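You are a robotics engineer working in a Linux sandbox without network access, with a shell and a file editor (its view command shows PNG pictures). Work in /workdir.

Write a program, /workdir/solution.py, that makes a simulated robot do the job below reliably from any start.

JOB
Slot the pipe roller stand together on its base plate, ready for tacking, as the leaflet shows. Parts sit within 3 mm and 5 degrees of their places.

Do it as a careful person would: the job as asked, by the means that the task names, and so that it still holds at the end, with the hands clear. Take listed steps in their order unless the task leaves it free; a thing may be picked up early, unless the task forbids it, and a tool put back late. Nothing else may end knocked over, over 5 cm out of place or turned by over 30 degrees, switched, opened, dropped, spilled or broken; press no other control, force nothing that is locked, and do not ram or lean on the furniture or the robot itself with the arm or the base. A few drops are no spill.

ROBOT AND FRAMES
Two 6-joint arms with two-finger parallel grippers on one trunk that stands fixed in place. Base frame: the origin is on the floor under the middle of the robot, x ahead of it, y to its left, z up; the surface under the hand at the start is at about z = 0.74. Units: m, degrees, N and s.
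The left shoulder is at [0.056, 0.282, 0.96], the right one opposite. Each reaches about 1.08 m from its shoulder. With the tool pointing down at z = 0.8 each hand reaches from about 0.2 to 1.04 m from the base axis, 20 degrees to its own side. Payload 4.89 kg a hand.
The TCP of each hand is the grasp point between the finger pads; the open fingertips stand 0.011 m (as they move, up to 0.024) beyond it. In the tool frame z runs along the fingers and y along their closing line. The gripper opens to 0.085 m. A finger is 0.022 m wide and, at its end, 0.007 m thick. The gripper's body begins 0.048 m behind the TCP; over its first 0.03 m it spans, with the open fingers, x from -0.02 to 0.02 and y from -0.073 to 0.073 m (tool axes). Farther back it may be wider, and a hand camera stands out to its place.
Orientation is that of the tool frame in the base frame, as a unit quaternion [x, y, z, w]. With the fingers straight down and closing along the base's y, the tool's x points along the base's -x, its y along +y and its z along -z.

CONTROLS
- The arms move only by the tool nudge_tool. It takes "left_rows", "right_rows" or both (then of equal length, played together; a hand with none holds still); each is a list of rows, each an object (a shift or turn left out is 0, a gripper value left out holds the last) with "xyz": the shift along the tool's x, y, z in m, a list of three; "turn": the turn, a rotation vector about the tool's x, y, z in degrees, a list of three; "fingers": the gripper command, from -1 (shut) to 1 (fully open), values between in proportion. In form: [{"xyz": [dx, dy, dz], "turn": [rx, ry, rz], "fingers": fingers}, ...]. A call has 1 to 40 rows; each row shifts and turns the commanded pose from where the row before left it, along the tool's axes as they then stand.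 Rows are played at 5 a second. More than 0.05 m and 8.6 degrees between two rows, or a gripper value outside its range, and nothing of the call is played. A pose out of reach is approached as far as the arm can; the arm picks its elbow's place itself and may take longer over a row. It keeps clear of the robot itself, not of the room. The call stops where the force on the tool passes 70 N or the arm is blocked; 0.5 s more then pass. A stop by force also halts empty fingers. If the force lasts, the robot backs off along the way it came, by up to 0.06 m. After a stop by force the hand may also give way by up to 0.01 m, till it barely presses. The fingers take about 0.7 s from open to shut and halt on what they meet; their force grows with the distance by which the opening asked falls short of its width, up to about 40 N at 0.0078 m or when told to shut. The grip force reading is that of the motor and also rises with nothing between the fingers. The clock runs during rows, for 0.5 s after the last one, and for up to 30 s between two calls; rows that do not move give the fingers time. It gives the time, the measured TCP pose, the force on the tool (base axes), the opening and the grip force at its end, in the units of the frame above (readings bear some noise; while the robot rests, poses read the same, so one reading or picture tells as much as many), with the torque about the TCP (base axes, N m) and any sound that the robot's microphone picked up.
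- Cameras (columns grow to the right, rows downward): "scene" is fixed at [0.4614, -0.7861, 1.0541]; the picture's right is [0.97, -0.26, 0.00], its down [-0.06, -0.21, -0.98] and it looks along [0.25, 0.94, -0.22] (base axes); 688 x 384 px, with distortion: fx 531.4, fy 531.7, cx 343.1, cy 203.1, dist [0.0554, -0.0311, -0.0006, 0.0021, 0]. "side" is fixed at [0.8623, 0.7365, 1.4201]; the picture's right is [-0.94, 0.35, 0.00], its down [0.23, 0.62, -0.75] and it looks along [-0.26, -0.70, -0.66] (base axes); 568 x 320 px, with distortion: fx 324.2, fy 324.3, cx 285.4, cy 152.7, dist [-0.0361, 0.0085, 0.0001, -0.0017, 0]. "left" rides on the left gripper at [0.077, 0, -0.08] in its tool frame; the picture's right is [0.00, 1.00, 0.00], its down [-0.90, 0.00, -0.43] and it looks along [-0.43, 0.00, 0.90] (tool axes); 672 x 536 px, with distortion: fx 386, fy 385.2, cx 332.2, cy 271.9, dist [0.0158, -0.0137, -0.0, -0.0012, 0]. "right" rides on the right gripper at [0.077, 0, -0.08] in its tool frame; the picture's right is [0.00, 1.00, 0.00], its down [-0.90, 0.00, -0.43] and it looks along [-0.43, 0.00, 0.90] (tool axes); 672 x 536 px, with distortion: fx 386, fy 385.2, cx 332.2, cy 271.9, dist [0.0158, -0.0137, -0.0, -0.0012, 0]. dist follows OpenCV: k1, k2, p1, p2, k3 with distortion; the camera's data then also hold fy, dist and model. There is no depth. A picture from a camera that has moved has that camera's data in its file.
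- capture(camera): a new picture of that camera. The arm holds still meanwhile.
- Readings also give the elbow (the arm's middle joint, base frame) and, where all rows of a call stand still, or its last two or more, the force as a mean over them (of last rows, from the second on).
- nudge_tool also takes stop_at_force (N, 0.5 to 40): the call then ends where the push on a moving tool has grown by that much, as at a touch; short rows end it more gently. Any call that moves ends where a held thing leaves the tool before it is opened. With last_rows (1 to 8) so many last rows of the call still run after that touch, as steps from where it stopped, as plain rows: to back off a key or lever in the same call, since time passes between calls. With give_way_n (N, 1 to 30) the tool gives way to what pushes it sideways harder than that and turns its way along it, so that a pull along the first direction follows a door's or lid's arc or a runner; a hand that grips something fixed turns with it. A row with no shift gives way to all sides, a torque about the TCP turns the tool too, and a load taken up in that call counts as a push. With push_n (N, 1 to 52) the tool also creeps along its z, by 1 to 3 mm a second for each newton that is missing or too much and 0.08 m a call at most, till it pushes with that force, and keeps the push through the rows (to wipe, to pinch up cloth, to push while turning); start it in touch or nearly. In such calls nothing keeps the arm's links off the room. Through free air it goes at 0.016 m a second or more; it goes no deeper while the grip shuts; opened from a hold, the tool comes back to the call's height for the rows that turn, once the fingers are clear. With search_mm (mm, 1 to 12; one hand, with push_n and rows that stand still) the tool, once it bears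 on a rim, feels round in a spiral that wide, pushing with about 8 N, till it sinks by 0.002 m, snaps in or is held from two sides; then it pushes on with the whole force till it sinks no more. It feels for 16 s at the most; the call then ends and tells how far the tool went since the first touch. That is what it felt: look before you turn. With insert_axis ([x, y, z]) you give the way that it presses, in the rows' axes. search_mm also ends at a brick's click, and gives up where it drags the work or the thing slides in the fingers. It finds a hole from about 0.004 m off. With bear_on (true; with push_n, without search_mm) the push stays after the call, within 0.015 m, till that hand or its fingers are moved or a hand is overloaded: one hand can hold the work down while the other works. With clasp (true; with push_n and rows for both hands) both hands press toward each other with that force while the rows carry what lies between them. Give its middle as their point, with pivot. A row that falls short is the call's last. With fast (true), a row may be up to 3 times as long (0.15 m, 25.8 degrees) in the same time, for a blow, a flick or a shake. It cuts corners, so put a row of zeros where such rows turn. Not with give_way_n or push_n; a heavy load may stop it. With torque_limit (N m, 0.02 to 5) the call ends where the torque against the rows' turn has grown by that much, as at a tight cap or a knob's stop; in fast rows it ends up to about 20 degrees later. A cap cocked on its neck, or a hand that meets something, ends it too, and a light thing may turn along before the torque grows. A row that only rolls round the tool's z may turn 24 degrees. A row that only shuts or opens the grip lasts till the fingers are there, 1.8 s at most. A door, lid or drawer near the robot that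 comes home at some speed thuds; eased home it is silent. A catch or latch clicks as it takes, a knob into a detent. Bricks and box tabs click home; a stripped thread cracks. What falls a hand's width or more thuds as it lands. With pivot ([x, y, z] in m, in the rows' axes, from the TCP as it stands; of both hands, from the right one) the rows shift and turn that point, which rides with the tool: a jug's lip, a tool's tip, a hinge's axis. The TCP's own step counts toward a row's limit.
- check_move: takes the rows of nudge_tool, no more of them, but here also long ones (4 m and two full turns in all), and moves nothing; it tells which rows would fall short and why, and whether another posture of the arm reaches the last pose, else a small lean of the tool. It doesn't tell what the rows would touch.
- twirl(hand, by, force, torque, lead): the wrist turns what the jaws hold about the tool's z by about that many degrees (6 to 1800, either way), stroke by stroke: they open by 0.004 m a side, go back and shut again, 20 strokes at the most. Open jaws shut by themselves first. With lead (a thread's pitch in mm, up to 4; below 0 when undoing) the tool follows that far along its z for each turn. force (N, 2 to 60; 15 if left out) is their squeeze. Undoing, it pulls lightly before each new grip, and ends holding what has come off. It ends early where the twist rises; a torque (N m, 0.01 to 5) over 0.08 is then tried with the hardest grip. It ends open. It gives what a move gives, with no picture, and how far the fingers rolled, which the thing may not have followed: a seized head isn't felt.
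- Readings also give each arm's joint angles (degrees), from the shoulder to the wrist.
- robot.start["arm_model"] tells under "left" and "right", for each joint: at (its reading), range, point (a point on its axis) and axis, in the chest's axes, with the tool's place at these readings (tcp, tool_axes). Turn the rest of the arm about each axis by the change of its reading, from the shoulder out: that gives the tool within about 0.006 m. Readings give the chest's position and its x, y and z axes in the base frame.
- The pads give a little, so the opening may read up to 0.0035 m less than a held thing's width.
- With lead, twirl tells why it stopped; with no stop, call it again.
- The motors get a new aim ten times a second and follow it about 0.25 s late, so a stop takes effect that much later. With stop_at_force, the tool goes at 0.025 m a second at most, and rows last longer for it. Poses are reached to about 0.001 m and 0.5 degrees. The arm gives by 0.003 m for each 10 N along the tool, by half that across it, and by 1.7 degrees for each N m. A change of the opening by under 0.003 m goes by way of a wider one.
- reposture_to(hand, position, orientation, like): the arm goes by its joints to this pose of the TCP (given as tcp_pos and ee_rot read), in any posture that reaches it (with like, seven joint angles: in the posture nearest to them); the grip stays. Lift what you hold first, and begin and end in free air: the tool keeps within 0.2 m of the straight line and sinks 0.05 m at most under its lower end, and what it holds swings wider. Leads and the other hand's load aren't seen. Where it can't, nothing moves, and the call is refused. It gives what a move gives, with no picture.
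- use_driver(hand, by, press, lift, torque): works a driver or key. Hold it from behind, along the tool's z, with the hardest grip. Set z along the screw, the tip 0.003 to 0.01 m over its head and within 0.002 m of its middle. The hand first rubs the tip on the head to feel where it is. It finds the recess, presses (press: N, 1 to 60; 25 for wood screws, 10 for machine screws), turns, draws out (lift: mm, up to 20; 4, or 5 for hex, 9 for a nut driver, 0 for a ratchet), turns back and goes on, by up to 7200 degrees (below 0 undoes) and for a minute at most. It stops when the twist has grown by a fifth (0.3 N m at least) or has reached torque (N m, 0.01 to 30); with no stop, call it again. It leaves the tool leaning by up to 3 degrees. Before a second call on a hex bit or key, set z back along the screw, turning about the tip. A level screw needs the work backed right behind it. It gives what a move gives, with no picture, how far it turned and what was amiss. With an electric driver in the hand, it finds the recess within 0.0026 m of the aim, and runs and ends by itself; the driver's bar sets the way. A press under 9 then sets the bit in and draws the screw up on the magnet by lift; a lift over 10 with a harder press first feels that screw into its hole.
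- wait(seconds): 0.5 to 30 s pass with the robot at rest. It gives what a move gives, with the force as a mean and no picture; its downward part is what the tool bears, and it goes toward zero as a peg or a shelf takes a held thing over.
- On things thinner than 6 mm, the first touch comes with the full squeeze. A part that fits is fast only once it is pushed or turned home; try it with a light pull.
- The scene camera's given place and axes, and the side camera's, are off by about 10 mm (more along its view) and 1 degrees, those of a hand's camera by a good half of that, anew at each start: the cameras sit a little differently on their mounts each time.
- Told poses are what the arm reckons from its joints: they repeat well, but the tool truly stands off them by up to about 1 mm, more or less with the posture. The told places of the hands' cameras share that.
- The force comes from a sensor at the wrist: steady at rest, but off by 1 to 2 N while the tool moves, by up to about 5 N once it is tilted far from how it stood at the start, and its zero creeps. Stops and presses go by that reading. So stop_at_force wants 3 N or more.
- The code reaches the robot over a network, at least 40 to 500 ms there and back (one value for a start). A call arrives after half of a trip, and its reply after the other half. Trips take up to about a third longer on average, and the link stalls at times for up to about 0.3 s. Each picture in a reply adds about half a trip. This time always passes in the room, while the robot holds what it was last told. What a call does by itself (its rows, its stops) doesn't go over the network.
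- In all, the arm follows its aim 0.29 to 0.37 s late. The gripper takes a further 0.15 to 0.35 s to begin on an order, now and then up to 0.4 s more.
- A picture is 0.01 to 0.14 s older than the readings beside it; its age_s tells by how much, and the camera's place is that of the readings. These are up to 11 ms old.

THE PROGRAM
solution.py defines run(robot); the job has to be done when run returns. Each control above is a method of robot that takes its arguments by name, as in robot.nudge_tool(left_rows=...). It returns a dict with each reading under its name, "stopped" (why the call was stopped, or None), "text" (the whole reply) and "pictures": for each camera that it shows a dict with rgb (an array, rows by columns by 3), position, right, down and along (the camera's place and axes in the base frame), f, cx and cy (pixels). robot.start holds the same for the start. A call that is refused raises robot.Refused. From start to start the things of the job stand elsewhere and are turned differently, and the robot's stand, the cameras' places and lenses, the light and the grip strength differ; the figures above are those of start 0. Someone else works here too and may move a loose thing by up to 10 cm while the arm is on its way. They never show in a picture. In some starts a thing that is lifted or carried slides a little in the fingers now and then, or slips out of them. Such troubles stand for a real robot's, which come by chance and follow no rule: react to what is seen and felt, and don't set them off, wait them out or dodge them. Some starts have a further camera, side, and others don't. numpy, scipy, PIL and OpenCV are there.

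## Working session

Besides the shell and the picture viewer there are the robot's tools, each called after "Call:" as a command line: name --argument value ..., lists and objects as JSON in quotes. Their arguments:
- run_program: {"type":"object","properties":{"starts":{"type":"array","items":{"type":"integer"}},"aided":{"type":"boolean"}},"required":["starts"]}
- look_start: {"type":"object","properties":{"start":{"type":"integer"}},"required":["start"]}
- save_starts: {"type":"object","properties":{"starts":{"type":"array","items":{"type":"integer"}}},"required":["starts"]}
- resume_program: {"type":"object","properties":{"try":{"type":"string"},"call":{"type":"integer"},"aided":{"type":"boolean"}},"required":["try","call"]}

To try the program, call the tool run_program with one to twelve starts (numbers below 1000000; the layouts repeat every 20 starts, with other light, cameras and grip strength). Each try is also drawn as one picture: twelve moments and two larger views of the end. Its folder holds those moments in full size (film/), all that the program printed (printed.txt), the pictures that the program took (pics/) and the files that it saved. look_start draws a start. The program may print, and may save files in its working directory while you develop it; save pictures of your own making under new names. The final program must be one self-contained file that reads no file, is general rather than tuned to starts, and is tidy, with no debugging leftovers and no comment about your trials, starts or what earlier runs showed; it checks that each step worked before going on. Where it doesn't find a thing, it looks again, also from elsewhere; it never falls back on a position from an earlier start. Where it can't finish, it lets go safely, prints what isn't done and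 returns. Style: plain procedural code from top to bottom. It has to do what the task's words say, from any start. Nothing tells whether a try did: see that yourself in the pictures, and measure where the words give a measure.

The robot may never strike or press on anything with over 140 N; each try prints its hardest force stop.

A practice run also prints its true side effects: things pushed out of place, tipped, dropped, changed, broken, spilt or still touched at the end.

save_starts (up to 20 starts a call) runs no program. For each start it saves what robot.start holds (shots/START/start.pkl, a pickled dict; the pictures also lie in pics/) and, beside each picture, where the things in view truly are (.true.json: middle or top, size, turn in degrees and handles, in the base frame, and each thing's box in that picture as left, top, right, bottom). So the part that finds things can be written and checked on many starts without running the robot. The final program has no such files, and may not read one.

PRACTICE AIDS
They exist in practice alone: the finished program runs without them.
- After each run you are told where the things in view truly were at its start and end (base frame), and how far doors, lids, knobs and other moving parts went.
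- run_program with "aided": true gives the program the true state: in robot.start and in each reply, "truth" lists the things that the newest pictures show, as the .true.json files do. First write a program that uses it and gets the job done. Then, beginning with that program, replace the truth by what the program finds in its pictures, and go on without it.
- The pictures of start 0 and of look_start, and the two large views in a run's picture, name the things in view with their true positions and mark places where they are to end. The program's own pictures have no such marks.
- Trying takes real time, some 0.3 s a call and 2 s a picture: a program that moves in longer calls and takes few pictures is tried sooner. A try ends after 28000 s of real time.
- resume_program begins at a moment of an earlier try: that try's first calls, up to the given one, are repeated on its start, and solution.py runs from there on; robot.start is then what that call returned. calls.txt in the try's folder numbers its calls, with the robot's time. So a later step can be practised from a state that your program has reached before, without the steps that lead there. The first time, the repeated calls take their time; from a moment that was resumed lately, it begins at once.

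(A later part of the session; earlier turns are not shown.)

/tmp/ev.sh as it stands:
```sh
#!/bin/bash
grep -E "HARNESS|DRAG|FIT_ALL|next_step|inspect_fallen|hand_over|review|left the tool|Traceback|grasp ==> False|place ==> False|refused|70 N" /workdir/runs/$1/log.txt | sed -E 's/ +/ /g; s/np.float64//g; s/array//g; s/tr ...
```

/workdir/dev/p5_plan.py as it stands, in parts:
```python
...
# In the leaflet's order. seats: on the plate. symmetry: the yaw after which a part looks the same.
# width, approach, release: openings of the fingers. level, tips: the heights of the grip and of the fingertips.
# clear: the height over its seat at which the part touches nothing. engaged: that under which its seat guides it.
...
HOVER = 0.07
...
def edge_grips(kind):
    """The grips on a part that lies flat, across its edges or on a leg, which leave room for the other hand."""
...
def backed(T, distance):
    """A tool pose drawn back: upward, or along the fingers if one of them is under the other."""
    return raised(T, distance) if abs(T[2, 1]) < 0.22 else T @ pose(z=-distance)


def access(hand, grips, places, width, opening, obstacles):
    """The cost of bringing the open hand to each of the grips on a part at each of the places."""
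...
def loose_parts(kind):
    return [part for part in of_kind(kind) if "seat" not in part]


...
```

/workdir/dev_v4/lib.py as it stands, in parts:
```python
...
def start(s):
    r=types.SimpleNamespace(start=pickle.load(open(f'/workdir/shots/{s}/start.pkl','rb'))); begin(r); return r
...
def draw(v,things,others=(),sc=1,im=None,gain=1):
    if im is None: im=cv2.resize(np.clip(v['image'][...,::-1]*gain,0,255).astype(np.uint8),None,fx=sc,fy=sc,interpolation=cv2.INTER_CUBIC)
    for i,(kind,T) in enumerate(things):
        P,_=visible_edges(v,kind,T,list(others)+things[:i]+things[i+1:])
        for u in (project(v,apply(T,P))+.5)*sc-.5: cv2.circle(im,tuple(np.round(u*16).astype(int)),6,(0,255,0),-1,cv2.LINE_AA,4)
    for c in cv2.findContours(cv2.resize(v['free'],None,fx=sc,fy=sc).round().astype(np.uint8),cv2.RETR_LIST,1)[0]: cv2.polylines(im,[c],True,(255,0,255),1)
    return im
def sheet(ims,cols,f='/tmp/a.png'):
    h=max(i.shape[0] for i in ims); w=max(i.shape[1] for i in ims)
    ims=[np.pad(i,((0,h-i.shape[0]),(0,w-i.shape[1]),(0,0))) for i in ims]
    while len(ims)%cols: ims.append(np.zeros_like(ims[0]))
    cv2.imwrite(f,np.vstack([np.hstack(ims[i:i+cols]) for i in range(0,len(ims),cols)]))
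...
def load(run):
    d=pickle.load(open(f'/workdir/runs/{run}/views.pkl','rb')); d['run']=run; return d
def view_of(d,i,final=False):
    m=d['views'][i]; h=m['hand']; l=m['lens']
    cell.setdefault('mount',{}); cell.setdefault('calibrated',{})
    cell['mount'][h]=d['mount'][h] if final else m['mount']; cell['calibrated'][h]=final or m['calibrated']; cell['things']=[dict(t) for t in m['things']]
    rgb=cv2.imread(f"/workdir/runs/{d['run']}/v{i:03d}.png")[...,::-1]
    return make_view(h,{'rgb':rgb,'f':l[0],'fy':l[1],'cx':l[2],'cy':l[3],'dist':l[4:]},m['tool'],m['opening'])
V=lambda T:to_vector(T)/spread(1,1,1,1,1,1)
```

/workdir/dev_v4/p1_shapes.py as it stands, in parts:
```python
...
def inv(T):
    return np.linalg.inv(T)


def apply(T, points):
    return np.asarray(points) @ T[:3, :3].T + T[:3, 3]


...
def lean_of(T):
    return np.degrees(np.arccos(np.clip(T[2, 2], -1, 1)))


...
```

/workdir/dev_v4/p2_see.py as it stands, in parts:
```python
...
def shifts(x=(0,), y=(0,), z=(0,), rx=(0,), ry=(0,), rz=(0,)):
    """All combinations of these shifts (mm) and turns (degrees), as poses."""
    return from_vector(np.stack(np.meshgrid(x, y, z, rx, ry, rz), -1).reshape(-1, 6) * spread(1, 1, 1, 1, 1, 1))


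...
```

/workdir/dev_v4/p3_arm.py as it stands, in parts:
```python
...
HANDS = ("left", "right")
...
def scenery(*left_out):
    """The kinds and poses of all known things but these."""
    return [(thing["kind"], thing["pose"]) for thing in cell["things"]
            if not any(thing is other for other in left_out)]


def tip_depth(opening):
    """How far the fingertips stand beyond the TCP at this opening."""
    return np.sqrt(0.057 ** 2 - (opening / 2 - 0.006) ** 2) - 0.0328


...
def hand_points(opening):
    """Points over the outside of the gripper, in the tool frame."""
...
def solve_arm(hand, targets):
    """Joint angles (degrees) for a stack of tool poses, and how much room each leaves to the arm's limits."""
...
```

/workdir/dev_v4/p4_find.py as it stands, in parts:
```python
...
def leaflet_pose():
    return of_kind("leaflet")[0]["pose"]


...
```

Call:
run_program --starts '[300,302,309,313,316,319]' --aided true

```text
start 300: the program ran to its end; ended at 1181 s after 499 calls; force stops 0; side effects: none; picture: runs/015_start300/film.png
truly, at the start (base frame, m): slotted base plate middle [0.669, 0.126, 0.744], turned 17.0 degrees; cross web middle [0.626, 0.35, 0.775], turned -90.0 degrees; cross web middle [0.668, 0.35, 0.775], turned -90.0 degrees; cross web middle [0.71, 0.35, 0.775], turned -90.0 degrees; notched side cheek middle [0.752, 0.35, 0.787], turned -90.0 degrees; notched side cheek middle [0.794, 0.35, 0.787], turned -90.0 degrees; orange roller middle [0.77, -0.199, 0.777], turned -90.0 degrees; loop handle middle [0.655, -0.175, 0.779], turned -90.0 degrees; orange roller middle [0.77, -0.309, 0.777], turned -90.0 degrees; loop handle middle [0.655, -0.23, 0.779], turned -90.0 degrees; coppered weld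 nut middle [0.757, -0.073, 0.747], turned -86.0 degrees; coppered weld nut middle [0.674, -0.023, 0.747], turned -108.0 degrees; coppered weld nut middle [0.584, -0.056, 0.747], turned 146.0 degrees; coppered weld nut middle [0.551, -0.16, 0.747], turned -69.0 degrees
truly, at the end (base frame, m): slotted base plate middle [0.668, 0.126, 0.744], turned 18.0 degrees; cross web middle [0.626, 0.35, 0.775], turned -90.0 degrees; cross web middle [0.668, 0.35, 0.775], turned -90.0 degrees; cross web middle [0.71, 0.35, 0.775], turned -90.0 degrees; notched side cheek middle [0.676, 0.099, 0.778], turned -162.0 degrees; notched side cheek middle [0.66, 0.152, 0.778], turned -162.0 degrees; orange roller middle [0.77, -0.199, 0.777], turned -90.0 degrees; loop handle middle [0.655, -0.175, 0.779], turned -90.0 degrees; orange roller middle [0.77, -0.309, 0.777], turned -90.0 degrees; loop handle middle [0.655, -0.23, 0.779], turned -90.0 degrees; coppered weld nut middle [0.516, -0.016, 0.747], turned -46.0 degrees; coppered weld nut middle [0.533, 0.145, 0.751], turned -162.0 degrees; coppered weld nut middle [0.57, 0.032, 0.751], turned 138.0 degrees; coppered weld nut middle [0.551, -0.16, 0.747], turned -69.0 degrees
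Not done: 2 of the nuts not seated
Not done: 3 of the webs not seated
Not done: 2 of the rollers not seated
Not done: 2 of the handles not seated
t=1180 real=1595 views=138

start 302: the program ran to its end; ended at 949 s after 368 calls; force stops 0; side effects: none; picture: runs/015_start302/film.png
truly, at the start (base frame, m): slotted base plate middle [0.779, 0.103, 0.744], turned -71.0 degrees; cross web middle [0.676, 0.4, 0.775], turned -90.0 degrees; cross web middle [0.718, 0.4, 0.775], turned -90.0 degrees; cross web middle [0.76, 0.4, 0.775], turned -90.0 degrees; notched side cheek middle [0.802, 0.4, 0.787], turned -90.0 degrees; notched side cheek middle [0.844, 0.4, 0.787], turned -90.0 degrees; orange roller middle [0.82, -0.149, 0.777], turned -90.0 degrees; loop handle middle [0.705, -0.125, 0.779], turned -90.0 degrees; orange roller middle [0.82, -0.259, 0.777], turned -90.0 degrees; loop handle middle [0.705, -0.18, 0.779], turned -90.0 degrees; coppered weld nut middle [0.809, 0.04, 0.755], turned -14.0 degrees; coppered weld nut middle [0.61, -0.284, 0.747], turned -132.0 degrees; coppered weld nut middle [0.938, -0.135, 0.747], turned -83.0 degrees; coppered weld nut middle [0.759, -0.051, 0.755], turned -33.0 degrees
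truly, at the end (base frame, m): slotted base plate middle [0.779, 0.103, 0.744], turned -71.0 degrees; cross web middle [0.676, 0.4, 0.775], turned -90.0 degrees; cross web middle [0.718, 0.4, 0.775], turned -90.0 degrees; cross web middle [0.76, 0.4, 0.775], turned -90.0 degrees; notched side cheek middle [0.752, 0.094, 0.778], turned -71.0 degrees; notched side cheek middle [0.805, 0.112, 0.778], turned 109.0 degrees; orange roller middle [0.82, -0.149, 0.777], turned -90.0 degrees; loop handle middle [0.705, -0.125, 0.779], turned -90.0 degrees; orange roller middle [0.82, -0.259, 0.777], turned -90.0 degrees; loop handle middle [0.705, -0.18, 0.779], turned -90.0 degrees; coppered weld nut middle [0.684, 0.199, 0.751], turned 109.0 degrees; coppered weld nut middle [0.61, -0.284, 0.747], turned -132.0 degrees; coppered weld nut middle [0.938, -0.135, 0.747], turned -83.0 degrees; coppered weld nut middle [0.795, 0.237, 0.751], turned -11.0 degrees
Not done: 2 of the nuts not seated
Not done: 3 of the webs not seated
Not done: 2 of the rollers not seated
Not done: 2 of the handles not seated
t=949 real=1277 views=102

start 309: the program ran to its end; ended at 963 s after 334 calls; force stops 0; side effects: none; picture: runs/015_start309/film.png
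truly, at the start (base frame, m): slotted base plate middle [0.704, 0.007, 0.744], turned -17.0 degrees; cross web middle [0.626, 0.3, 0.775], turned -90.0 degrees; cross web middle [0.668, 0.3, 0.775], turned -90.0 degrees; cross web middle [0.71, 0.3, 0.775], turned -90.0 degrees; notched side cheek middle [0.752, 0.3, 0.787], turned -90.0 degrees; notched side cheek middle [0.794, 0.3, 0.787], turned -90.0 degrees; orange roller middle [0.77, -0.249, 0.777], turned -90.0 degrees; loop handle middle [0.655, -0.225, 0.779], turned -90.0 degrees; orange roller middle [0.77, -0.359, 0.777], turned -90.0 degrees; loop handle middle [0.655, -0.28, 0.779], turned -90.0 degrees; coppered weld nut middle [0.82, -0.476, 0.747], turned -33.0 degrees; coppered weld nut middle [0.787, 0.036, 0.755], turned -37.0 degrees; coppered weld nut middle [0.766, -0.091, 0.755], turned 155.0 degrees; coppered weld nut middle [0.952, -0.294, 0.747], turned -172.0 degrees
truly, at the end (base frame, m): slotted base plate middle [0.704, 0.007, 0.744], turned -17.0 degrees; cross web middle [0.626, 0.3, 0.775], turned -90.0 degrees; cross web middle [0.668, 0.3, 0.775], turned -90.0 degrees; cross web middle [0.71, 0.3, 0.775], turned -90.0 degrees; notched side cheek middle [0.695, -0.019, 0.778], turned 163.0 degrees; notched side cheek middle [0.712, 0.034, 0.778], turned -17.0 degrees; orange roller middle [0.77, -0.249, 0.777], turned -90.0 degrees; loop handle middle [0.655, -0.225, 0.779], turned -90.0 degrees; orange roller middle [0.77, -0.359, 0.777], turned -90.0 degrees; loop handle middle [0.655, -0.28, 0.779], turned -90.0 degrees; coppered weld nut middle [0.82, -0.476, 0.747], turned -33.0 degrees; coppered weld nut middle [0.57, -0.013, 0.751], turned -17.0 degrees; coppered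 weld nut middle [0.605, 0.1, 0.751], turned 163.0 degrees; coppered weld nut middle [0.952, -0.294, 0.747], turned -172.0 degrees
Not done: 2 of the nuts not seated
Not done: 3 of the webs not seated
Not done: 2 of the rollers not seated
Not done: 2 of the handles not seated
t=963 real=1343 views=99

start 313: the program ran to its end; ended at 2460 s after 571 calls; force stops 0; side effects: none; picture: runs/015_start313/film.png
truly, at the start (base frame, m): slotted base plate middle [0.746, 0.036, 0.744], turned -102.0 degrees; cross web middle [0.676, 0.35, 0.775], turned -90.0 degrees; cross web middle [0.718, 0.35, 0.775], turned -90.0 degrees; cross web middle [0.76, 0.35, 0.775], turned -90.0 degrees; notched side cheek middle [0.802, 0.35, 0.787], turned -90.0 degrees; notched side cheek middle [0.844, 0.35, 0.787], turned -90.0 degrees; orange roller middle [0.82, -0.199, 0.777], turned -90.0 degrees; loop handle middle [0.705, -0.175, 0.779], turned -90.0 degrees; orange roller middle [0.82, -0.309, 0.777], turned -90.0 degrees; loop handle middle [0.705, -0.23, 0.779], turned -90.0 degrees; coppered weld nut middle [0.761, -0.013, 0.755], turned 92.0 degrees; coppered weld nut middle [0.772, -0.081, 0.755], turned 109.0 degrees; coppered weld nut middle [0.579, 0.005, 0.747], turned 45.0 degrees; coppered weld nut middle [0.569, -0.064, 0.747], turned 125.0 degrees
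truly, at the end (base frame, m): slotted base plate middle [0.746, 0.036, 0.744], turned -102.0 degrees; cross web middle [0.676, 0.35, 0.775], turned -90.0 degrees; cross web middle [0.718, 0.35, 0.775], turned -90.0 degrees; cross web middle [0.76, 0.35, 0.775], turned -90.0 degrees; notched side cheek middle [0.789, 0.537, 0.742], turned -126.0 degrees; notched side cheek middle [0.774, 0.031, 0.778], turned 78.0 degrees; orange roller middle [0.82, -0.199, 0.777], turned -90.0 degrees; loop handle middle [0.705, -0.175, 0.779], turned -90.0 degrees; orange roller middle [0.82, -0.309, 0.777], turned -90.0 degrees; loop handle middle [0.705, -0.23, 0.779], turned -90.0 degrees; coppered weld nut middle [0.664, -0.071, 0.751], turned 78.0 degrees; coppered weld nut middle [0.779, -0.096, 0.751], turned 78.0 degrees; coppered weld nut middle [0.579, 0.005, 0.747], turned 45.0 degrees; coppered weld nut middle [0.569, -0.064, 0.747], turned 125.0 degrees
Not done: 2 of the nuts not seated
Not done: 1 of the cheeks not seated
Not done: 3 of the webs not seated
Not done: 2 of the rollers not seated
Not done: 2 of the handles not seated
t=2460 real=6590 views=224

start 316: the program ran to its end; ended at 1309 s after 510 calls; force stops 0; side effects: none; picture: runs/015_start316/film.png
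truly, at the start (base frame, m): slotted base plate middle [0.608, 0.021, 0.744], turned -109.0 degrees; cross web middle [0.576, 0.3, 0.775], turned -90.0 degrees; cross web middle [0.618, 0.3, 0.775], turned -90.0 degrees; cross web middle [0.66, 0.3, 0.775], turned -90.0 degrees; notched side cheek middle [0.702, 0.3, 0.787], turned -90.0 degrees; notched side cheek middle [0.744, 0.3, 0.787], turned -90.0 degrees; orange roller middle [0.72, -0.249, 0.777], turned -90.0 degrees; loop handle middle [0.605, -0.225, 0.779], turned -90.0 degrees; orange roller middle [0.72, -0.359, 0.777], turned -90.0 degrees; loop handle middle [0.605, -0.28, 0.779], turned -90.0 degrees; coppered weld nut middle [0.528, -0.025, 0.755], turned -39.0 degrees; coppered weld nut middle [0.651, -0.486, 0.747], turned -132.0 degrees; coppered weld nut middle [0.52, -0.466, 0.747], turned -84.0 degrees; coppered weld nut middle [0.494, -0.22, 0.747], turned 150.0 degrees; roller stand leaflet middle [0.961, 0.042, 0.873], turned -94.0 degrees
truly, at the end (base frame, m): slotted base plate middle [0.607, 0.02, 0.744], turned -109.0 degrees; cross web middle [0.576, 0.313, 0.775], turned -90.0 degrees; cross web middle [0.618, 0.3, 0.775], turned -90.0 degrees; cross web middle [0.66, 0.3, 0.775], turned -90.0 degrees; notched side cheek middle [0.634, 0.011, 0.778], turned 71.0 degrees; notched side cheek middle [0.581, 0.03, 0.778], turned 71.0 degrees; orange roller middle [0.72, -0.249, 0.777], turned -90.0 degrees; loop handle middle [0.605, -0.225, 0.779], turned -90.0 degrees; orange roller middle [0.72, -0.359, 0.777], turned -90.0 degrees; loop handle middle [0.605, -0.28, 0.779], turned -90.0 degrees; coppered weld nut middle [0.702, 0.116, 0.751], turned -49.0 degrees; coppered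 weld nut middle [0.624, -0.114, 0.751], turned 71.0 degrees; coppered weld nut middle [0.52, -0.466, 0.747], turned -84.0 degrees; coppered weld nut middle [0.492, -0.23, 0.749], turned 152.0 degrees
Not done: 2 of the nuts not seated
Not done: 3 of the webs not seated
Not done: 2 of the rollers not seated
Not done: 2 of the handles not seated
t=1309 real=1796 views=152

start 319: the program ran to its end; ended at 1725 s after 651 calls; force stops 0; side effects: none; picture: runs/015_start319/film.png
truly, at the start (base frame, m): slotted base plate middle [0.776, 0.18, 0.744], turned -2.0 degrees; cross web middle [0.726, 0.35, 0.775], turned -90.0 degrees; cross web middle [0.768, 0.35, 0.775], turned -90.0 degrees; cross web middle [0.81, 0.35, 0.775], turned -90.0 degrees; notched side cheek middle [0.852, 0.35, 0.787], turned -90.0 degrees; notched side cheek middle [0.894, 0.35, 0.787], turned -90.0 degrees; orange roller middle [0.87, -0.199, 0.777], turned -90.0 degrees; loop handle middle [0.755, -0.175, 0.779], turned -90.0 degrees; orange roller middle [0.87, -0.309, 0.777], turned -90.0 degrees; loop handle middle [0.755, -0.23, 0.779], turned -90.0 degrees; coppered weld nut middle [0.638, -0.313, 0.747], turned 84.0 degrees; coppered weld nut middle [0.754, -0.114, 0.747], turned 69.0 degrees; coppered weld nut middle [0.933, -0.11, 0.747], turned 147.0 degrees; coppered weld nut middle [1.035, -0.194, 0.747], turned 54.0 degrees
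truly, at the end (base frame, m): slotted base plate middle [0.776, 0.18, 0.744], turned -2.0 degrees; cross web middle [0.726, 0.35, 0.775], turned -90.0 degrees; cross web middle [0.768, 0.35, 0.775], turned -90.0 degrees; cross web middle [0.81, 0.35, 0.775], turned -90.0 degrees; notched side cheek middle [0.775, 0.152, 0.778], turned 178.0 degrees; notched side cheek middle [0.947, -0.027, 0.742], turned 93.0 degrees; orange roller middle [0.87, -0.199, 0.777], turned -90.0 degrees; loop handle middle [0.755, -0.175, 0.779], turned -90.0 degrees; orange roller middle [0.87, -0.309, 0.777], turned -90.0 degrees; loop handle middle [0.755, -0.23, 0.779], turned -90.0 degrees; coppered weld nut middle [0.704, -0.102, 0.747], turned 180.0 degrees; coppered weld nut middle [0.652, 0.126, 0.751], turned 178.0 degrees; coppered weld nut middle [0.656, 0.244, 0.751], turned 58.0 degrees; coppered weld nut middle [1.035, -0.194, 0.747], turned 54.0 degrees
Not done: 2 of the nuts not seated
Not done: 1 of the cheeks not seated
Not done: 3 of the webs not seated
Not done: 2 of the rollers not seated
Not done: 2 of the handles not seated
t=1725 real=2452 views=209
```

```bash
cd /workdir; for s in 300 302 309 313 316 319; do echo "== $s"; /tmp/ev.sh 015_start$s 110; done
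```

```text
== 300
 201 seat nut at [757 -72 744. ] lean 0 right cost 1 tool lean 0/0
 236 HARNESS lets go of nut at [534 68. 783]
 295 HARNESS forces drag nut at [515 49 744. ] lean 0 left cost -0 tool lean 0/0
 320 DRAG [515 49 744. ] -> [515 -15 743 ] 
 449 seat nut at [584 -56 744. ] lean 0 left cost 1 tool lean 0/0
 499 review ==> True seated nut
 499 seat nut at [674 -22 744. ] lean 0 left cost 1 tool lean 0/0
 531 HARNESS lets go of nut at [650 209 784]
 603 HARNESS forces drag nut at [669 230 746] lean 46 left cost 7 tool lean 0/0
 628 DRAG [669 230 746] -> [569 230 746] 
 676 seat nut at [664. 230 744. ] lean 0 left cost 1 tool lean 0/0
 734 review ==> True seated nut
 734 FIT_ALL nut missing 2
 734 seat cheek at [751 350 756 ] lean 0 left cost 0 tool lean 0/0
 762 HARNESS lets go of cheek at [667 496 808]
 826 insp cheek v98 spot [668 504] ==> True (([667, 524, 742, 90, 0, -0]), (90.04686773532302)) best 0 
 826 handover cheek at [667 524 742] lean 90 left cost 11 tool lean 0/45
 870 hand_over ==> seat
 904 review ==> True seated cheek
 904 seat cheek at [792 349 756] lean 0 left cost -0 tool lean 0/0
 938 HARNESS lets go of cheek at [715 485 808]
1008 insp cheek v116 spot [715 481] ==> True (([712, 461, 742, 5, 125, 124]), (90.3323331219469)) best 0 
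1008 HARNESS forces drag cheek at [712 461 742] lean 90 left cost 15 tool lean 0/0
1028 DRAG [712 461 742] -> [723 479 742] 
1093 insp cheek v128 spot [725 499] ==> True (([721, 476, 742, 5, 125, 124]), (90.55952836656563)) best 0 
1093 handover cheek at [721 476 742] lean 91 left cost 13 tool lean 1/45
1139 hand_over ==> seat
1173 review ==> True seated cheek
1173 FIT_ALL cheek missing 0
== 302
 220 seat nut at [758 -51 751] lean 0 left cost 1 tool lean 0/0
 282 review ==> True seated nut
 282 seat nut at [808 40 751] lean 0 left cost 1 tool lean 0/0
 296 #122 left {} p [809 40 835] F [0, 1, 0] w 0 stopped in row 9 (left hand): the held thing left the tool
 350 detour nut at [803 55 757] lean 90 left cost 5 tool lean 36/54
 389 #156 left {} p [786 118 842] F [-0, -0, -1] w 0 stopped in row 7 (left hand): the held thing left the too
 411 seat nut at [779 101 752. ] lean 0 left cost 1 tool lean 0/0
 462 review ==> True seated nut
 462 FIT_ALL nut missing 2
 462 seat cheek at [802 399 756] lean 0 left cost 0 tool lean 0/0
 494 HARNESS lets go of cheek at [653 18 808]
 563 insp cheek v62 spot [661 22] ==> True (([675, 33, 742 , 82, -42, -42]), (90.00155215224544)) best 0 
 563 handover cheek at [675 33 742 ] lean 90 left cost 11 tool lean 0/45
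 611 hand_over ==> seat
 647 review ==> True seated cheek
 647 seat cheek at [844 399 756] lean 0 left cost -0 tool lean 0/0
 681 #273 left {} p [710 558 808] F [0, -0, 0] w 0 stopped in row 13 (left hand): the held thing left the tool
 685 HARNESS lets go of cheek at [710 558 808]
 757 insp cheek v80 spot [714 554] ==> True (([ 719, 534, 742, 17 , -117, -118]), (89.79765028655605)) best 0 
 757 HARNESS forces drag cheek at [719 534 742] lean 90 left cost 14 tool lean 0/0
 778 DRAG [719 534 742] -> [726 542 741] 
 845 insp cheek v92 spot [720 561] ==> True (([ 725, 541, 741, 17, -118, -118]), (90.0191567358623)) best 0 
 845 handover cheek at [725 541 741] lean 90 left cost 12 tool lean 0/45
 894 hand_over ==> seat
 941 review ==> True seated cheek
 941 FIT_ALL cheek missing 0
== 309
 238 seat nut at [766. -91 752] lean 0 right cost 1 tool lean 0/0
 298 review ==> True seated nut
 298 seat nut at [786 35 752] lean 0 left cost 1 tool lean 0/0
 361 review ==> True seated nut
 361 FIT_ALL nut missing 2
 361 seat cheek at [751 300 756] lean 0 left cost 0 tool lean 0/0
 394 HARNESS lets go of cheek at [701 512 808]
 476 insp cheek v50 spot [460 107 ] ==> False best 0 
 524 insp cheek v53 spot [696 519] ==> True (([690, 524, 742, 85, 32, 31]), (90.22057906325334)) best 0 
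 524 handover cheek at [690 524 742] lean 90 left cost 12 tool lean 0/45
 576 hand_over ==> seat
 614 review ==> True seated cheek
 614 seat cheek at [793 301 756] lean 0 left cost -0 tool lean 0/0
 651 HARNESS lets go of cheek at [678 486 808]
 764 insp cheek v77 spot [673 490] ==> True (([ 687, 476, 742, 42, -101, -100]), (90.43116699360901)) best 0 
 764 HARNESS forces drag cheek at [687 476 742] lean 90 left cost 15 tool lean 0/0
 787 DRAG [687 476 742] -> [691 485 741] 
 858 insp cheek v89 spot [676 498] ==> True (([ 690, 484, 742, 41, -100, -100]), (89.59130764634948)) best 0 
 858 handover cheek at [690 484 742] lean 90 left cost 12 tool lean 1/45
 915 hand_over ==> seat
 955 review ==> True seated cheek
 955 FIT_ALL cheek missing 0
== 313
 194 seat nut at [761 -13 752] lean 0 left cost 1 tool lean 0/0
 242 review ==> True seated nut
 242 seat nut at [771 -79 752] lean 0 right cost 1 tool lean 0/0
 294 review ==> True seated nut
 294 FIT_ALL nut missing 2
 294 seat cheek at [801 349 756] lean 0 left cost 0 tool lean 0/0
 326 HARNESS lets go of cheek at [789 535 808]
 398 insp cheek v50 spot [796 529] ==> False best 0 
 445 insp cheek v53 spot [ 484 -321] ==> False best 0 
 491 insp cheek v56 spot [530 -10 ] ==> False best 0 
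 491 seat cheek at [844 349 756] lean 0 left cost -0 tool lean 0/0
 577 review ==> True seated cheek
 577 none
 635 insp cheek v71 spot [796 529] ==> False best 0 
 682 insp cheek v74 spot [ 488 -361] ==> False best 0 
 727 insp cheek v77 spot [ 529 -503] ==> False best 0 
 727 none
 823 insp cheek v87 spot [796 529] ==> False best 0 
 871 insp cheek v90 spot [ 529 -501] ==> False best 0 
 917 insp cheek v93 spot [ 488 -317] ==> False best 0 
 917 none
1016 insp cheek v103 spot [796 529] ==> False best 0 
1064 insp cheek v106 spot [531 -8] ==> False best 0 
1109 insp cheek v109 spot [ 484 -326] ==> False best 0 
1109 none
1198 insp cheek v119 spot [796 529] ==> False best 0 
1245 insp cheek v122 spot [ 529 -503] ==> False best 0 
1291 insp cheek v125 spot [ 488 -362] ==> False best 0 
1291 none
1385 insp cheek v135 spot [796 529] ==> False best 0 
1432 insp cheek v138 spot [ 529 -500] ==> False best 0 
1478 insp cheek v141 spot [ 488 -316] ==> False best 0 
1478 none
1577 insp cheek v151 spot [796 529] ==> False best 0 
1625 insp cheek v154 spot [530 -9] ==> False best 0 
1671 insp cheek v157 spot [ 506 -328] ==> False best 0 
1671 none
1763 insp cheek v167 spot [796 529] ==> False best 0 
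1811 insp cheek v170 spot [ 529 -503 ] ==> False best 0 
1856 insp cheek v173 spot [ 488 -363] ==> False best 0 
1856 none
1949 insp cheek v183 spot [796 529] ==> False best 0 
1996 insp cheek v186 spot [ 489 -316] ==> False best 0 
2042 insp cheek v189 spot [ 529 -501] ==> False best 0 
2042 none
2141 insp cheek v199 spot [796 529] ==> False best 0 
2187 insp cheek v202 spot [529 166] ==> False best 0 
2235 insp cheek v205 spot [530 -9] ==> False best 0 
2235 none
2331 insp cheek v215 spot [796 529] ==> False best 0 
2378 insp cheek v218 spot [ 488 -362] ==> False best 0 
2424 insp cheek v221 spot [ 529 -502] ==> False best 0 
2424 FIT_ALL cheek missing 1
== 316
 235 seat nut at [528 -24 751 ] lean 0 left cost 1 tool lean 0/0
 292 review ==> True seated nut
 292 seat nut at [ 494 -220 744. ] lean 0 left cost 1 tool lean 0/0
 308 #132 left {} p [ 495 -220 832] F [0, -0, -0] w 0 stopped in row 10 (left hand): the held thing left the t
 357 seat nut at [ 650 -486 744. ] lean 0 right cost 1 tool lean 0/0
 394 HARNESS lets go of nut at [591 178 769]
 452 HARNESS forces drag nut at [608 200 744. ] lean 0 right cost -0 tool lean 0/0
 485 DRAG [608 200 744. ] -> [524 185 744] 
 538 seat nut at [526 186 744. ] lean 0 right cost 1 tool lean 0/0
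 597 review ==> True seated nut
 597 FIT_ALL nut missing 2
 597 seat cheek at [702 300 756] lean 0 left cost 0 tool lean 0/0
 631 HARNESS lets go of cheek at [823 495 807]
 706 insp cheek v84 spot [828 488] ==> True (([848, 480, 742, 43, -98 , -99]), (89.72453282217977)) best 0 
 706 handover cheek at [848 480 742] lean 90 left cost 10 tool lean 0/45
 733 grasp ==> False
 796 insp cheek v95 spot [756 505] ==> True (([771, 491, 742, 44, -97, -98 ]), (89.67837117294833)) best 0 
 796 handover cheek at [771 491 742] lean 90 left cost 10 tool lean 0/45
 846 hand_over ==> seat
 885 review ==> True seated cheek
 885 seat cheek at [744 300 756] lean 0 left cost -0 tool lean 0/0
 919 HARNESS lets go of cheek at [566 490 808]
 989 insp cheek v113 spot [572 488] ==> True (([592, 484, 742, 63, -77, -77 ]), (89.4960048504948)) best 0 
 989 HARNESS forces drag cheek at [592 484 742] lean 89 left cost 14 tool lean 0/0
1012 DRAG [592 484 742] -> [602 513 742] 
1080 insp cheek v125 spot [582 516] ==> True (([601, 509, 742, 63, -77, -77]), (90.08241074670741)) best 0 
1080 handover cheek at [601 509 742] lean 90 left cost 10 tool lean 0/45
1106 #437 left {} p [562 232 971] F [0, 1, 0] w 0 stopped in row 14 (left hand): the held thing left the tool
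1109 hand_over ==> handover
1201 insp cheek v142 spot [565 227] ==> True (([506, 183, 746, 87, 9, 14]), (87.66107910011758)) best 0 
1201 handover cheek at [506 183 746] lean 88 left cost 8 tool lean 3/45
1246 hand_over ==> seat
1302 review ==> True seated cheek
1302 FIT_ALL cheek missing 0
== 319
 204 seat nut at [ 637 -312 744. ] lean 0 right cost 1 tool lean 0/0
 239 HARNESS lets go of nut at [728 -92 784]
 294 HARNESS forces drag nut at [ 727 -117 744. ] lean 0 right cost -0 tool lean 0/0
 316 DRAG [ 727 -117 744. ] -> [ 701 -102. 744] 
 383 seat nut at [ 753 -113 744. ] lean 0 right cost 1 tool lean 0/0
 442 review ==> True seated nut
 442 seat nut at [ 932 -110 744. ] lean 0 right cost 2 tool lean 10/10
 474 HARNESS lets go of nut at [ 821 -389 772]
 547 HARNESS forces drag nut at [ 840 -375 744. ] lean 0 right cost -0 tool lean 0/0
 569 DRAG [ 840 -375 744. ] -> [ 828 -407 744] 
 618 seat nut at [ 830 -407 744. ] lean 0 right cost 2 tool lean 10/10
 672 review ==> True seated nut
 672 FIT_ALL nut missing 2
 672 seat cheek at [852 349 756] lean 0 left cost 0 tool lean 0/0
 708 HARNESS lets go of cheek at [737 19 807]
 777 insp cheek v92 spot [736 28] ==> True (([738, 39, 741, 90, -4 , -4]), (90.31832657956717)) best 0 
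 777 handover cheek at [738 39 741] lean 90 left cost 13 tool lean 0/45
 821 hand_over ==> seat
 855 review ==> True seated cheek
 855 seat cheek at [893 349 756] lean 0 left cost -0 tool lean 0/0
 893 HARNESS lets go of cheek at [806 -29 808]
 966 insp cheek v110 spot [816 -30] ==> True (([837, -29, 741, 70, -67, -67]), (90.09805916819434)) best 0 
 966 HARNESS forces drag cheek at [837 -29 741] lean 90 right cost 15 tool lean 0/0
 987 DRAG [837 -29 741] -> [844 -22 741] 
1063 insp cheek v122 spot [900 -38] ==> True (([921, -37, 741, 68, -69, -70]), (89.79432646044543)) best 0 
1063 drag cheek at [921 -37 741] lean 90 right cost 25 tool lean 15/15
1090 DRAG [921 -37 741] -> [985. -26 741] 
1163 insp cheek v134 spot [965. -26] ==> True (([974 , -26, 741, 70, -67, -67]), (89.99436820967684)) best 0 
1163 drag cheek at [974 -26 741] lean 90 right cost 26 tool lean 15/15
1186 DRAG [974 -26 741] -> [979 -27 741] 
1261 insp cheek v146 spot [956 -28] ==> True (([976, -26 , 741, 70, -66, -67]), (89.57174912496501)) best 0 
1261 none
1338 insp cheek v156 spot [956 -28] ==> True (([976, -25, 741, 70, -66, -67]), (89.53733063433182)) best 0 
1338 none
1412 insp cheek v166 spot [959 -28] ==> True (([976, -26, 741, 70, -66, -67]), (89.40809959225538)) best 0 
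1412 none
1488 insp cheek v176 spot [955 -27] ==> True (([976, -26, 741, 70, -67, -67]), (89.66711031583077)) best 0 
1488 none
1566 insp cheek v186 spot [956 -27] ==> True (([976, -26, 741, 70, -67, -67 ]), (89.65129192214704)) best 0 
1566 none
1642 insp cheek v196 spot [959 -28] ==> True (([976, -25, 741 , 70, -67, -67]), (89.79000776716961)) best 0 
1642 none
1716 insp cheek v206 spot [956 -28] ==> True (([977, -26, 741, 70 , -67, -67]), (90.03888563816635)) best 0 
1716 FIT_ALL cheek missing 1
```

```bash
cd /workdir; grep -h "DRAG" runs/015_*/log.txt | sed -E 's/ +/ /g' | cut -c1-200
```

```text
 320.0 DRAG [515.72 49.45 744. ] -> [515.68 -15.7 743.9 ] truth [([0.516, -0.016, 0.747], -46.0, 0), ([0.584, -0.056, 0.747], 146.0, 0)]
 628.9 DRAG [669.03 230.85 746.51] -> [569.07 230.79 746.53] truth [([0.664, 0.231, 0.747], 144.0, 0)]
1028.6 DRAG [712.97 461.98 742.38] -> [723.42 479.22 742.03] truth [([0.725, 0.507, 0.742], -5.0, 90)]
 778.1 DRAG [719.95 534.97 742.05] -> [726.63 542.61 741.75] truth [([0.717, 0.57, 0.742], 17.0, 90)]
 787.9 DRAG [687.66 476.25 742.36] -> [691.26 485.71 741.93] truth [([0.67, 0.506, 0.742], -135.0, 90)]
 485.0 DRAG [608.3 200.49 744. ] -> [524.46 185.56 744.01] truth [([0.703, 0.117, 0.751], -49.0, 0), ([0.527, 0.186, 0.747], 81.0, 0)]
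1012.2 DRAG [592.23 484.92 742.54] -> [602.42 513.12 742.42] truth [([0.572, 0.516, 0.742], -101.0, 90)]
 316.7 DRAG [ 727.93 -117.14 744. ] -> [ 701.96 -102. 744.08] truth [([0.704, -0.102, 0.747], 180.0, 0), ([0.754, -0.114, 0.747], 69.0, 0)]
 569.1 DRAG [ 840.36 -375.2 744. ] -> [ 828.84 -407.95 744.03] truth [([0.831, -0.407, 0.747], 14.0, 0)]
 987.7 DRAG [837.03 -29.18 741.92] -> [844.98 -22.19 741.96] truth [([0.892, -0.038, 0.742], 89.0, 90)]
1090.1 DRAG [921.38 -37.83 741.67] -> [985. -26.78 741.52] truth [([0.945, -0.028, 0.742], 92.0, 90)]
1186.9 DRAG [974.7 -26.12 741.69] -> [979.39 -27.34 741.39] truth [([0.947, -0.027, 0.742], 93.0, 90)]
```

```bash
cd /workdir; grep "inspect_fallen" runs/015_start313/log.txt | head -4 | sed -E 's/ +/ /g' | cut -c1-220; grep -B12 "inspect_fallen cheek v50" runs/015_start313/log.txt | cut -c1-150; cat > /tmp/te.py <<'E'
import sys; sys.path.insert(0,'/workdir/dev')
from lib import *
ims=[]; start(0)
d=load('015_start313')
for i in (50,51,52): ims.append(draw(view_of(d,i),[]))
d=load('015_start319')
for i in (123,135,147):
    v=view_of(d,i); ims.append(draw(v,[(k,T) for k,T in scenery() if k=='leaflet']))
sheet([cv2.resize(i,None,fx=.8,fy=.8) for i in ims],3)
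E
python /tmp/te.py
```

```text
 398.2 inspect_fallen cheek v50 spot [796.69 529.97] ==> False best 0.24 truth [([0.789, 0.537, 0.742], -126.0, 90), ([0.844, 0.35, 0.787], -90.0, 0)] [113.0s]
 445.6 inspect_fallen cheek v53 spot [ 484.63 -321.07] ==> False best 0.41 truth [([0.789, 0.537, 0.742], -126.0, 90), ([0.844, 0.35, 0.787], -90.0, 0)] [112.1s]
 491.3 inspect_fallen cheek v56 spot [530.69 -10.4 ] ==> False best 0.45 truth [([0.789, 0.537, 0.742], -126.0, 90), ([0.844, 0.35, 0.787], -90.0, 0)] [115.0s]
 635.0 inspect_fallen cheek v71 spot [796.69 529.97] ==> False best 0.25 truth [([0.789, 0.537, 0.742], -126.0, 90), ([0.774, 0.031, 0.778], 78.0, 0)] [111.2s]
 358.2 locate v44 rack d=[-15.96  -0.09   0.02  -0.01  -0.02  -2.43] share 0.39 [0.1s]
 358.2 find_flat rack [760.58 349.15 750.92   0.13  -0.2  -89.92] 0.88 [1.4s]
 369.2 locate v49 rack d=[-0.22  1.01  0.05  0.02 -0.01 -0.03] share 0.80 [0.2s]
 369.2 locate v49 cheek d=[-0.16  0.14 -0.03  0.39 -0.   -0.02] share 0.86 [0.0s]
 369.2 locate v49 cheek d=[ 2.18 -0.2  -0.02 -0.06 -0.02 -0.98] share 0.22 [0.1s]
 369.2 locate v49 cheek d=[ 0.21  1.88 -0.01  0.94  0.01 -1.87] share 0.30 [0.1s]
 369.2 locate v49 cheek d=[-0.18  1.9  -0.    0.06 -0.   -1.46] share 0.22 [0.0s]
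 369.2 locate v49 cheek d=[ 0.31 -2.1  -0.   -0.56 -0.   -2.02] share 0.27 [0.1s]
 369.2 locate v49 cheek d=[ 0.11  2.02  0.01 -0.42 -0.04  1.05] share 0.28 [0.0s]
 369.2 locate v49 cheek d=[ 3.09 -1.07 -0.01  0.19 -0.02 -1.89] share 0.24 [0.1s]
 369.2 locate v49 cheek d=[ 0.16  1.61 -0.    0.82 -0.02  0.97] share 0.30 [0.1s]
 369.2 find_in_holder cheek [[844.7, 349.6, 756.5, -90.0]] [0.8s]
 398.2 inspect_fallen cheek v50 spot [796.69 529.97] ==> False  best 0.24 truth [([0.789, 0.537, 0.742], -126.0, 90), ([0.844, 0.35, 0.787], -90.0, 0)
```

View /tmp/a.png

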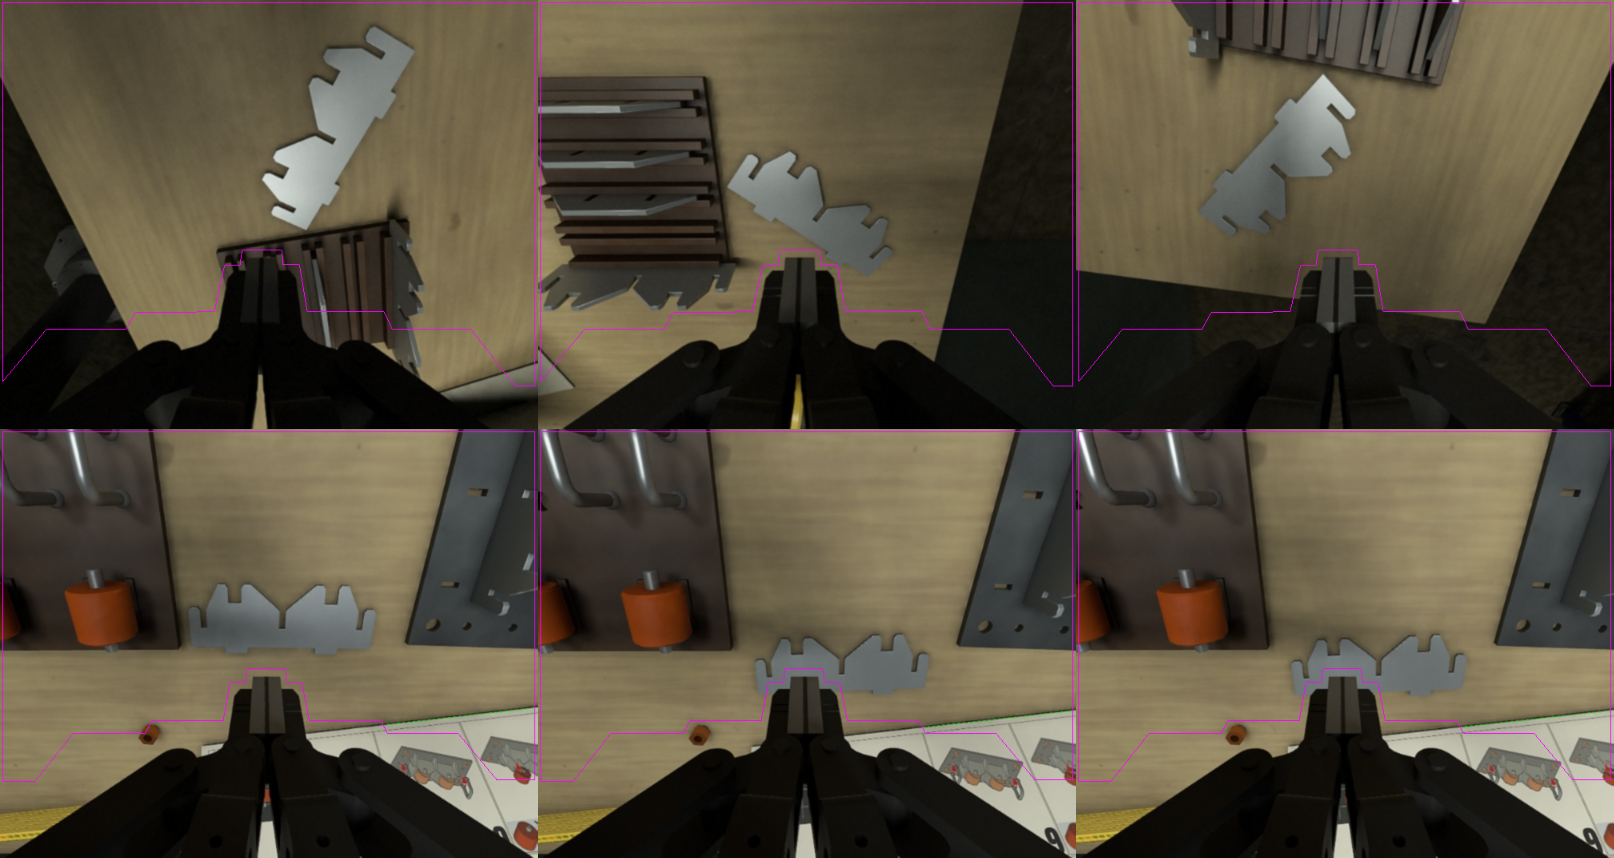

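```bash
cd /workdir; cat > /tmp/te.py <<'E'
import sys; sys.path.insert(0,'/workdir/dev')
from lib import *
start(13)
d=load('015_start313'); view_of(d,50); print(apply(inv(leaflet_pose()),[.789,.537,.742]))
start(19)
d=load('015_start319'); v=view_of(d,125); p=loose_parts('cheek')[0]; print(V(p['pose']),lean_of(p['pose']))
g=edge_grips('cheek')
for hand in HANDS:
    for name,obs in [('none',[])]+[(k,[(k,T)]) for k,T in scenery(p) if k in('leaflet','board','roller','plate')]:
        a=access(hand,g['grips'],p['pose']@shifts(rz=(0,180)),g['width'],g['approach'],obs)
        print(hand,name,np.isfinite(a).sum(),a.min())
E
python /tmp/te.py; grep -A22 "next_step handover cheek at \[848" runs/015_start316/log.txt | cut -c1-170 | head -12;  grep -A12 "next_step handover cheek at \[601" runs/015_start316/log.txt | cut -c1-190; grep -h "next_step handover" runs/015_*/log.txt | sed -E 's/.*grip//'
```

```text
[-0.63  0.03  0.  ]
[921.38 -37.83 741.67  68.62 -69.89 -70.08] 89.79432646044543
left none 0 inf
left plate 0 inf
left leaflet 0 inf
left board 0 inf
left roller 0 inf
left roller 0 inf
right none 0 inf
right plate 0 inf
right leaflet 0 inf
right board 0 inf
right roller 0 inf
right roller 0 inf
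 706.4 next_step handover cheek at [848.23 480.59 742.59] lean 90 -> [-38.38  48.23] lean 45 left cost 10.5 tool lean 0/45 grip [   0.   20.   25.   -0.  127. -127.] w49 
 706.4   #291 left {} p [829.4 478.2 950.3] F [-0.2, -0.1, -0.1] w 0.0592 
 721.0 locate v87 cheek d=[ 0.34 -0.14 -0.16  0.14 -0.18  0.24] share 0.78 [0.2s]
 723.4   #296 left {'stop_at_force': 7} p [830.2 496.7 763.6] F [0.2, -0.8, 4.8] w 0.0592 
 726.1   #297 left {} p [830.2 496.6 763.9] F [-0.5, -1.0, 5.1] w 0.0 
 728.3   #298 left {} p [830.  496.4 763.6] F [-0.1, -0.1, 0.2] w 0.0596 
 733.1 grasp ==> False [0.3s]
 733.1 pick ==> False [0.3s]
 733.1 advance ==> False [0.4s]
 760.6 locate v88 plate d=[ 0.55 -3.14 -0.38  0.06  0.04  0.92] share 0.79 [0.1s]
 760.6 locate v91 plate d=[ 0.5  -0.54 -0.96 -0.1  -0.01 -0.03] share 0.24 [0.1s]
 760.6 locate v93 plate d=[-0.41  3.06 -1.42 -0.3  -0.07 -0.04] share 0.27 [0.1s]
1080.2 next_step handover cheek at [601.69 509.93 742.59] lean 90 -> [-38.84  47.96] lean 45 left cost 10.4 tool lean 0/45 grip [   0.   20.   25.   -0.  127. -127.] w49 [0.1s]
1080.2   #428 left {} p [582.6 506.4 948.7] F [0.6, -0.2, 0.4] w 0.0596 
1093.6 locate v128 cheek d=[ 0.34 -0.21  0.33 -0.12 -0.06 -0.04] share 0.79 [0.1s]
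1096.0   #433 left {'stop_at_force': 7} p [577.2 514.6 761.4] F [0.1, -0.8, 0.7] w 0.0596 
1098.8   #434 left {} p [577.3 514.6 761.5] F [0.2, -0.5, 0.9] w 0.0489 
1101.0 grasp ==> True [0.2s]
1104.0 pick ==> True [0.3s]
1106.4   #437 left {} p [562.5 232.9 971.9] F [0.7, 1.0, 0.8] w 0.0 stopped in row 14 (left hand): the held thing left the tool
1109.8 hand_over ==> handover [0.0s]
1109.8 advance ==> False [0.4s]
1133.4 locate v129 plate d=[ 1.08 -0.39  0.5  -0.05 -0.1   0.11] share 0.28 [0.1s]
1133.4 locate v132 plate d=[ 0.01  1.19  0.43 -0.05 -0.01 -0.04] share 0.25 [0.1s]
1133.4 find_flat plate [489.61 498.92 748.5   -0.12  -0.04 -89.89] 0.28 [0.8s]
 [   0.   20.   25.   -0.  127. -127.] w49 [0.1s]
 [   0.   21.   25.   -0.  127. -127.] w49 [0.1s]
 [   0.   20.   25.   -0.  127. -127.] w49 [0.3s]
 [ 0. 20. 25. 90. -0. -0.] w49 [0.1s]
 [   0.   20.   25.   -0.  127. -127.] w49 [0.1s]
 [   0.   20.   25.   -0.  127. -127.] w49 [0.1s]
 [   0.   20.   25.   -0.  127. -127.] w49 [0.1s]
 [   0.   20.   25.   -0.  127. -127.] w49 [0.1s]
 [   0.   20.   25.   -0.  127. -127.] w49 [0.1s]
 [   0.   20.   25.   -0.  127. -127.] w49 [0.2s]
 [   0.   21.   25.   -0.  127. -127.] w49 [0.3s]
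```

```bash
cd /workdir; cat > /tmp/te.py <<'E'
import sys; sys.path.insert(0,'/workdir/dev')
from lib import *
start(19)
d=load('015_start319'); v=view_of(d,125); p=loose_parts('cheek')[0]; print(V(p['pose']),lean_of(p['pose']),p['pose'][2])
g=edge_grips('cheek'); tools=(p['pose']@shifts(rz=(0,180)))[None]@g['grips'][:,None]; tools=tools.reshape(-1,4,4); tools=tools[tools[:,2,2]<-.995]
o=hand_points(.059)+[0,0,tip_depth(.049)-tip_depth(.059)]
for T in tools: print(T[:3,3]*1000,(apply(T,o)[:,2].min()-.74)*1000,solve_arm('right',T)[1],solve_arm('right',backed(T,HOVER))[1])
E
python /tmp/te.py
```

```text
[921.38 -37.83 741.67  68.62 -69.89 -70.08] 89.79432646044543 [0.   1.   0.   0.74]
[896.96 -37.39 762.37] 1.1166799140576167 [9.99] [-1.]
[896.96 -37.39 761.87] 0.6166833221347146 [10.03] [-1.]
[896.96 -37.39 761.37] 0.1166867302117014 [10.07] [-1.]
[896.95 -37.39 759.37] -1.8832996374801292 [10.21] [-1.]
[896.94 -37.39 756.37] -4.883279189017875 [10.42] [-1.]
[896.96 -37.39 762.37] 1.1166799140576167 [9.81] [-1.]
[896.96 -37.39 761.87] 0.6166833221347146 [9.85] [-1.]
[896.96 -37.39 761.37] 0.1166867302117014 [9.89] [-1.]
[896.95 -37.39 759.37] -1.8832996374801292 [10.04] [-1.]
[896.94 -37.39 756.37] -4.883279189017875 [10.25] [-1.]
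```

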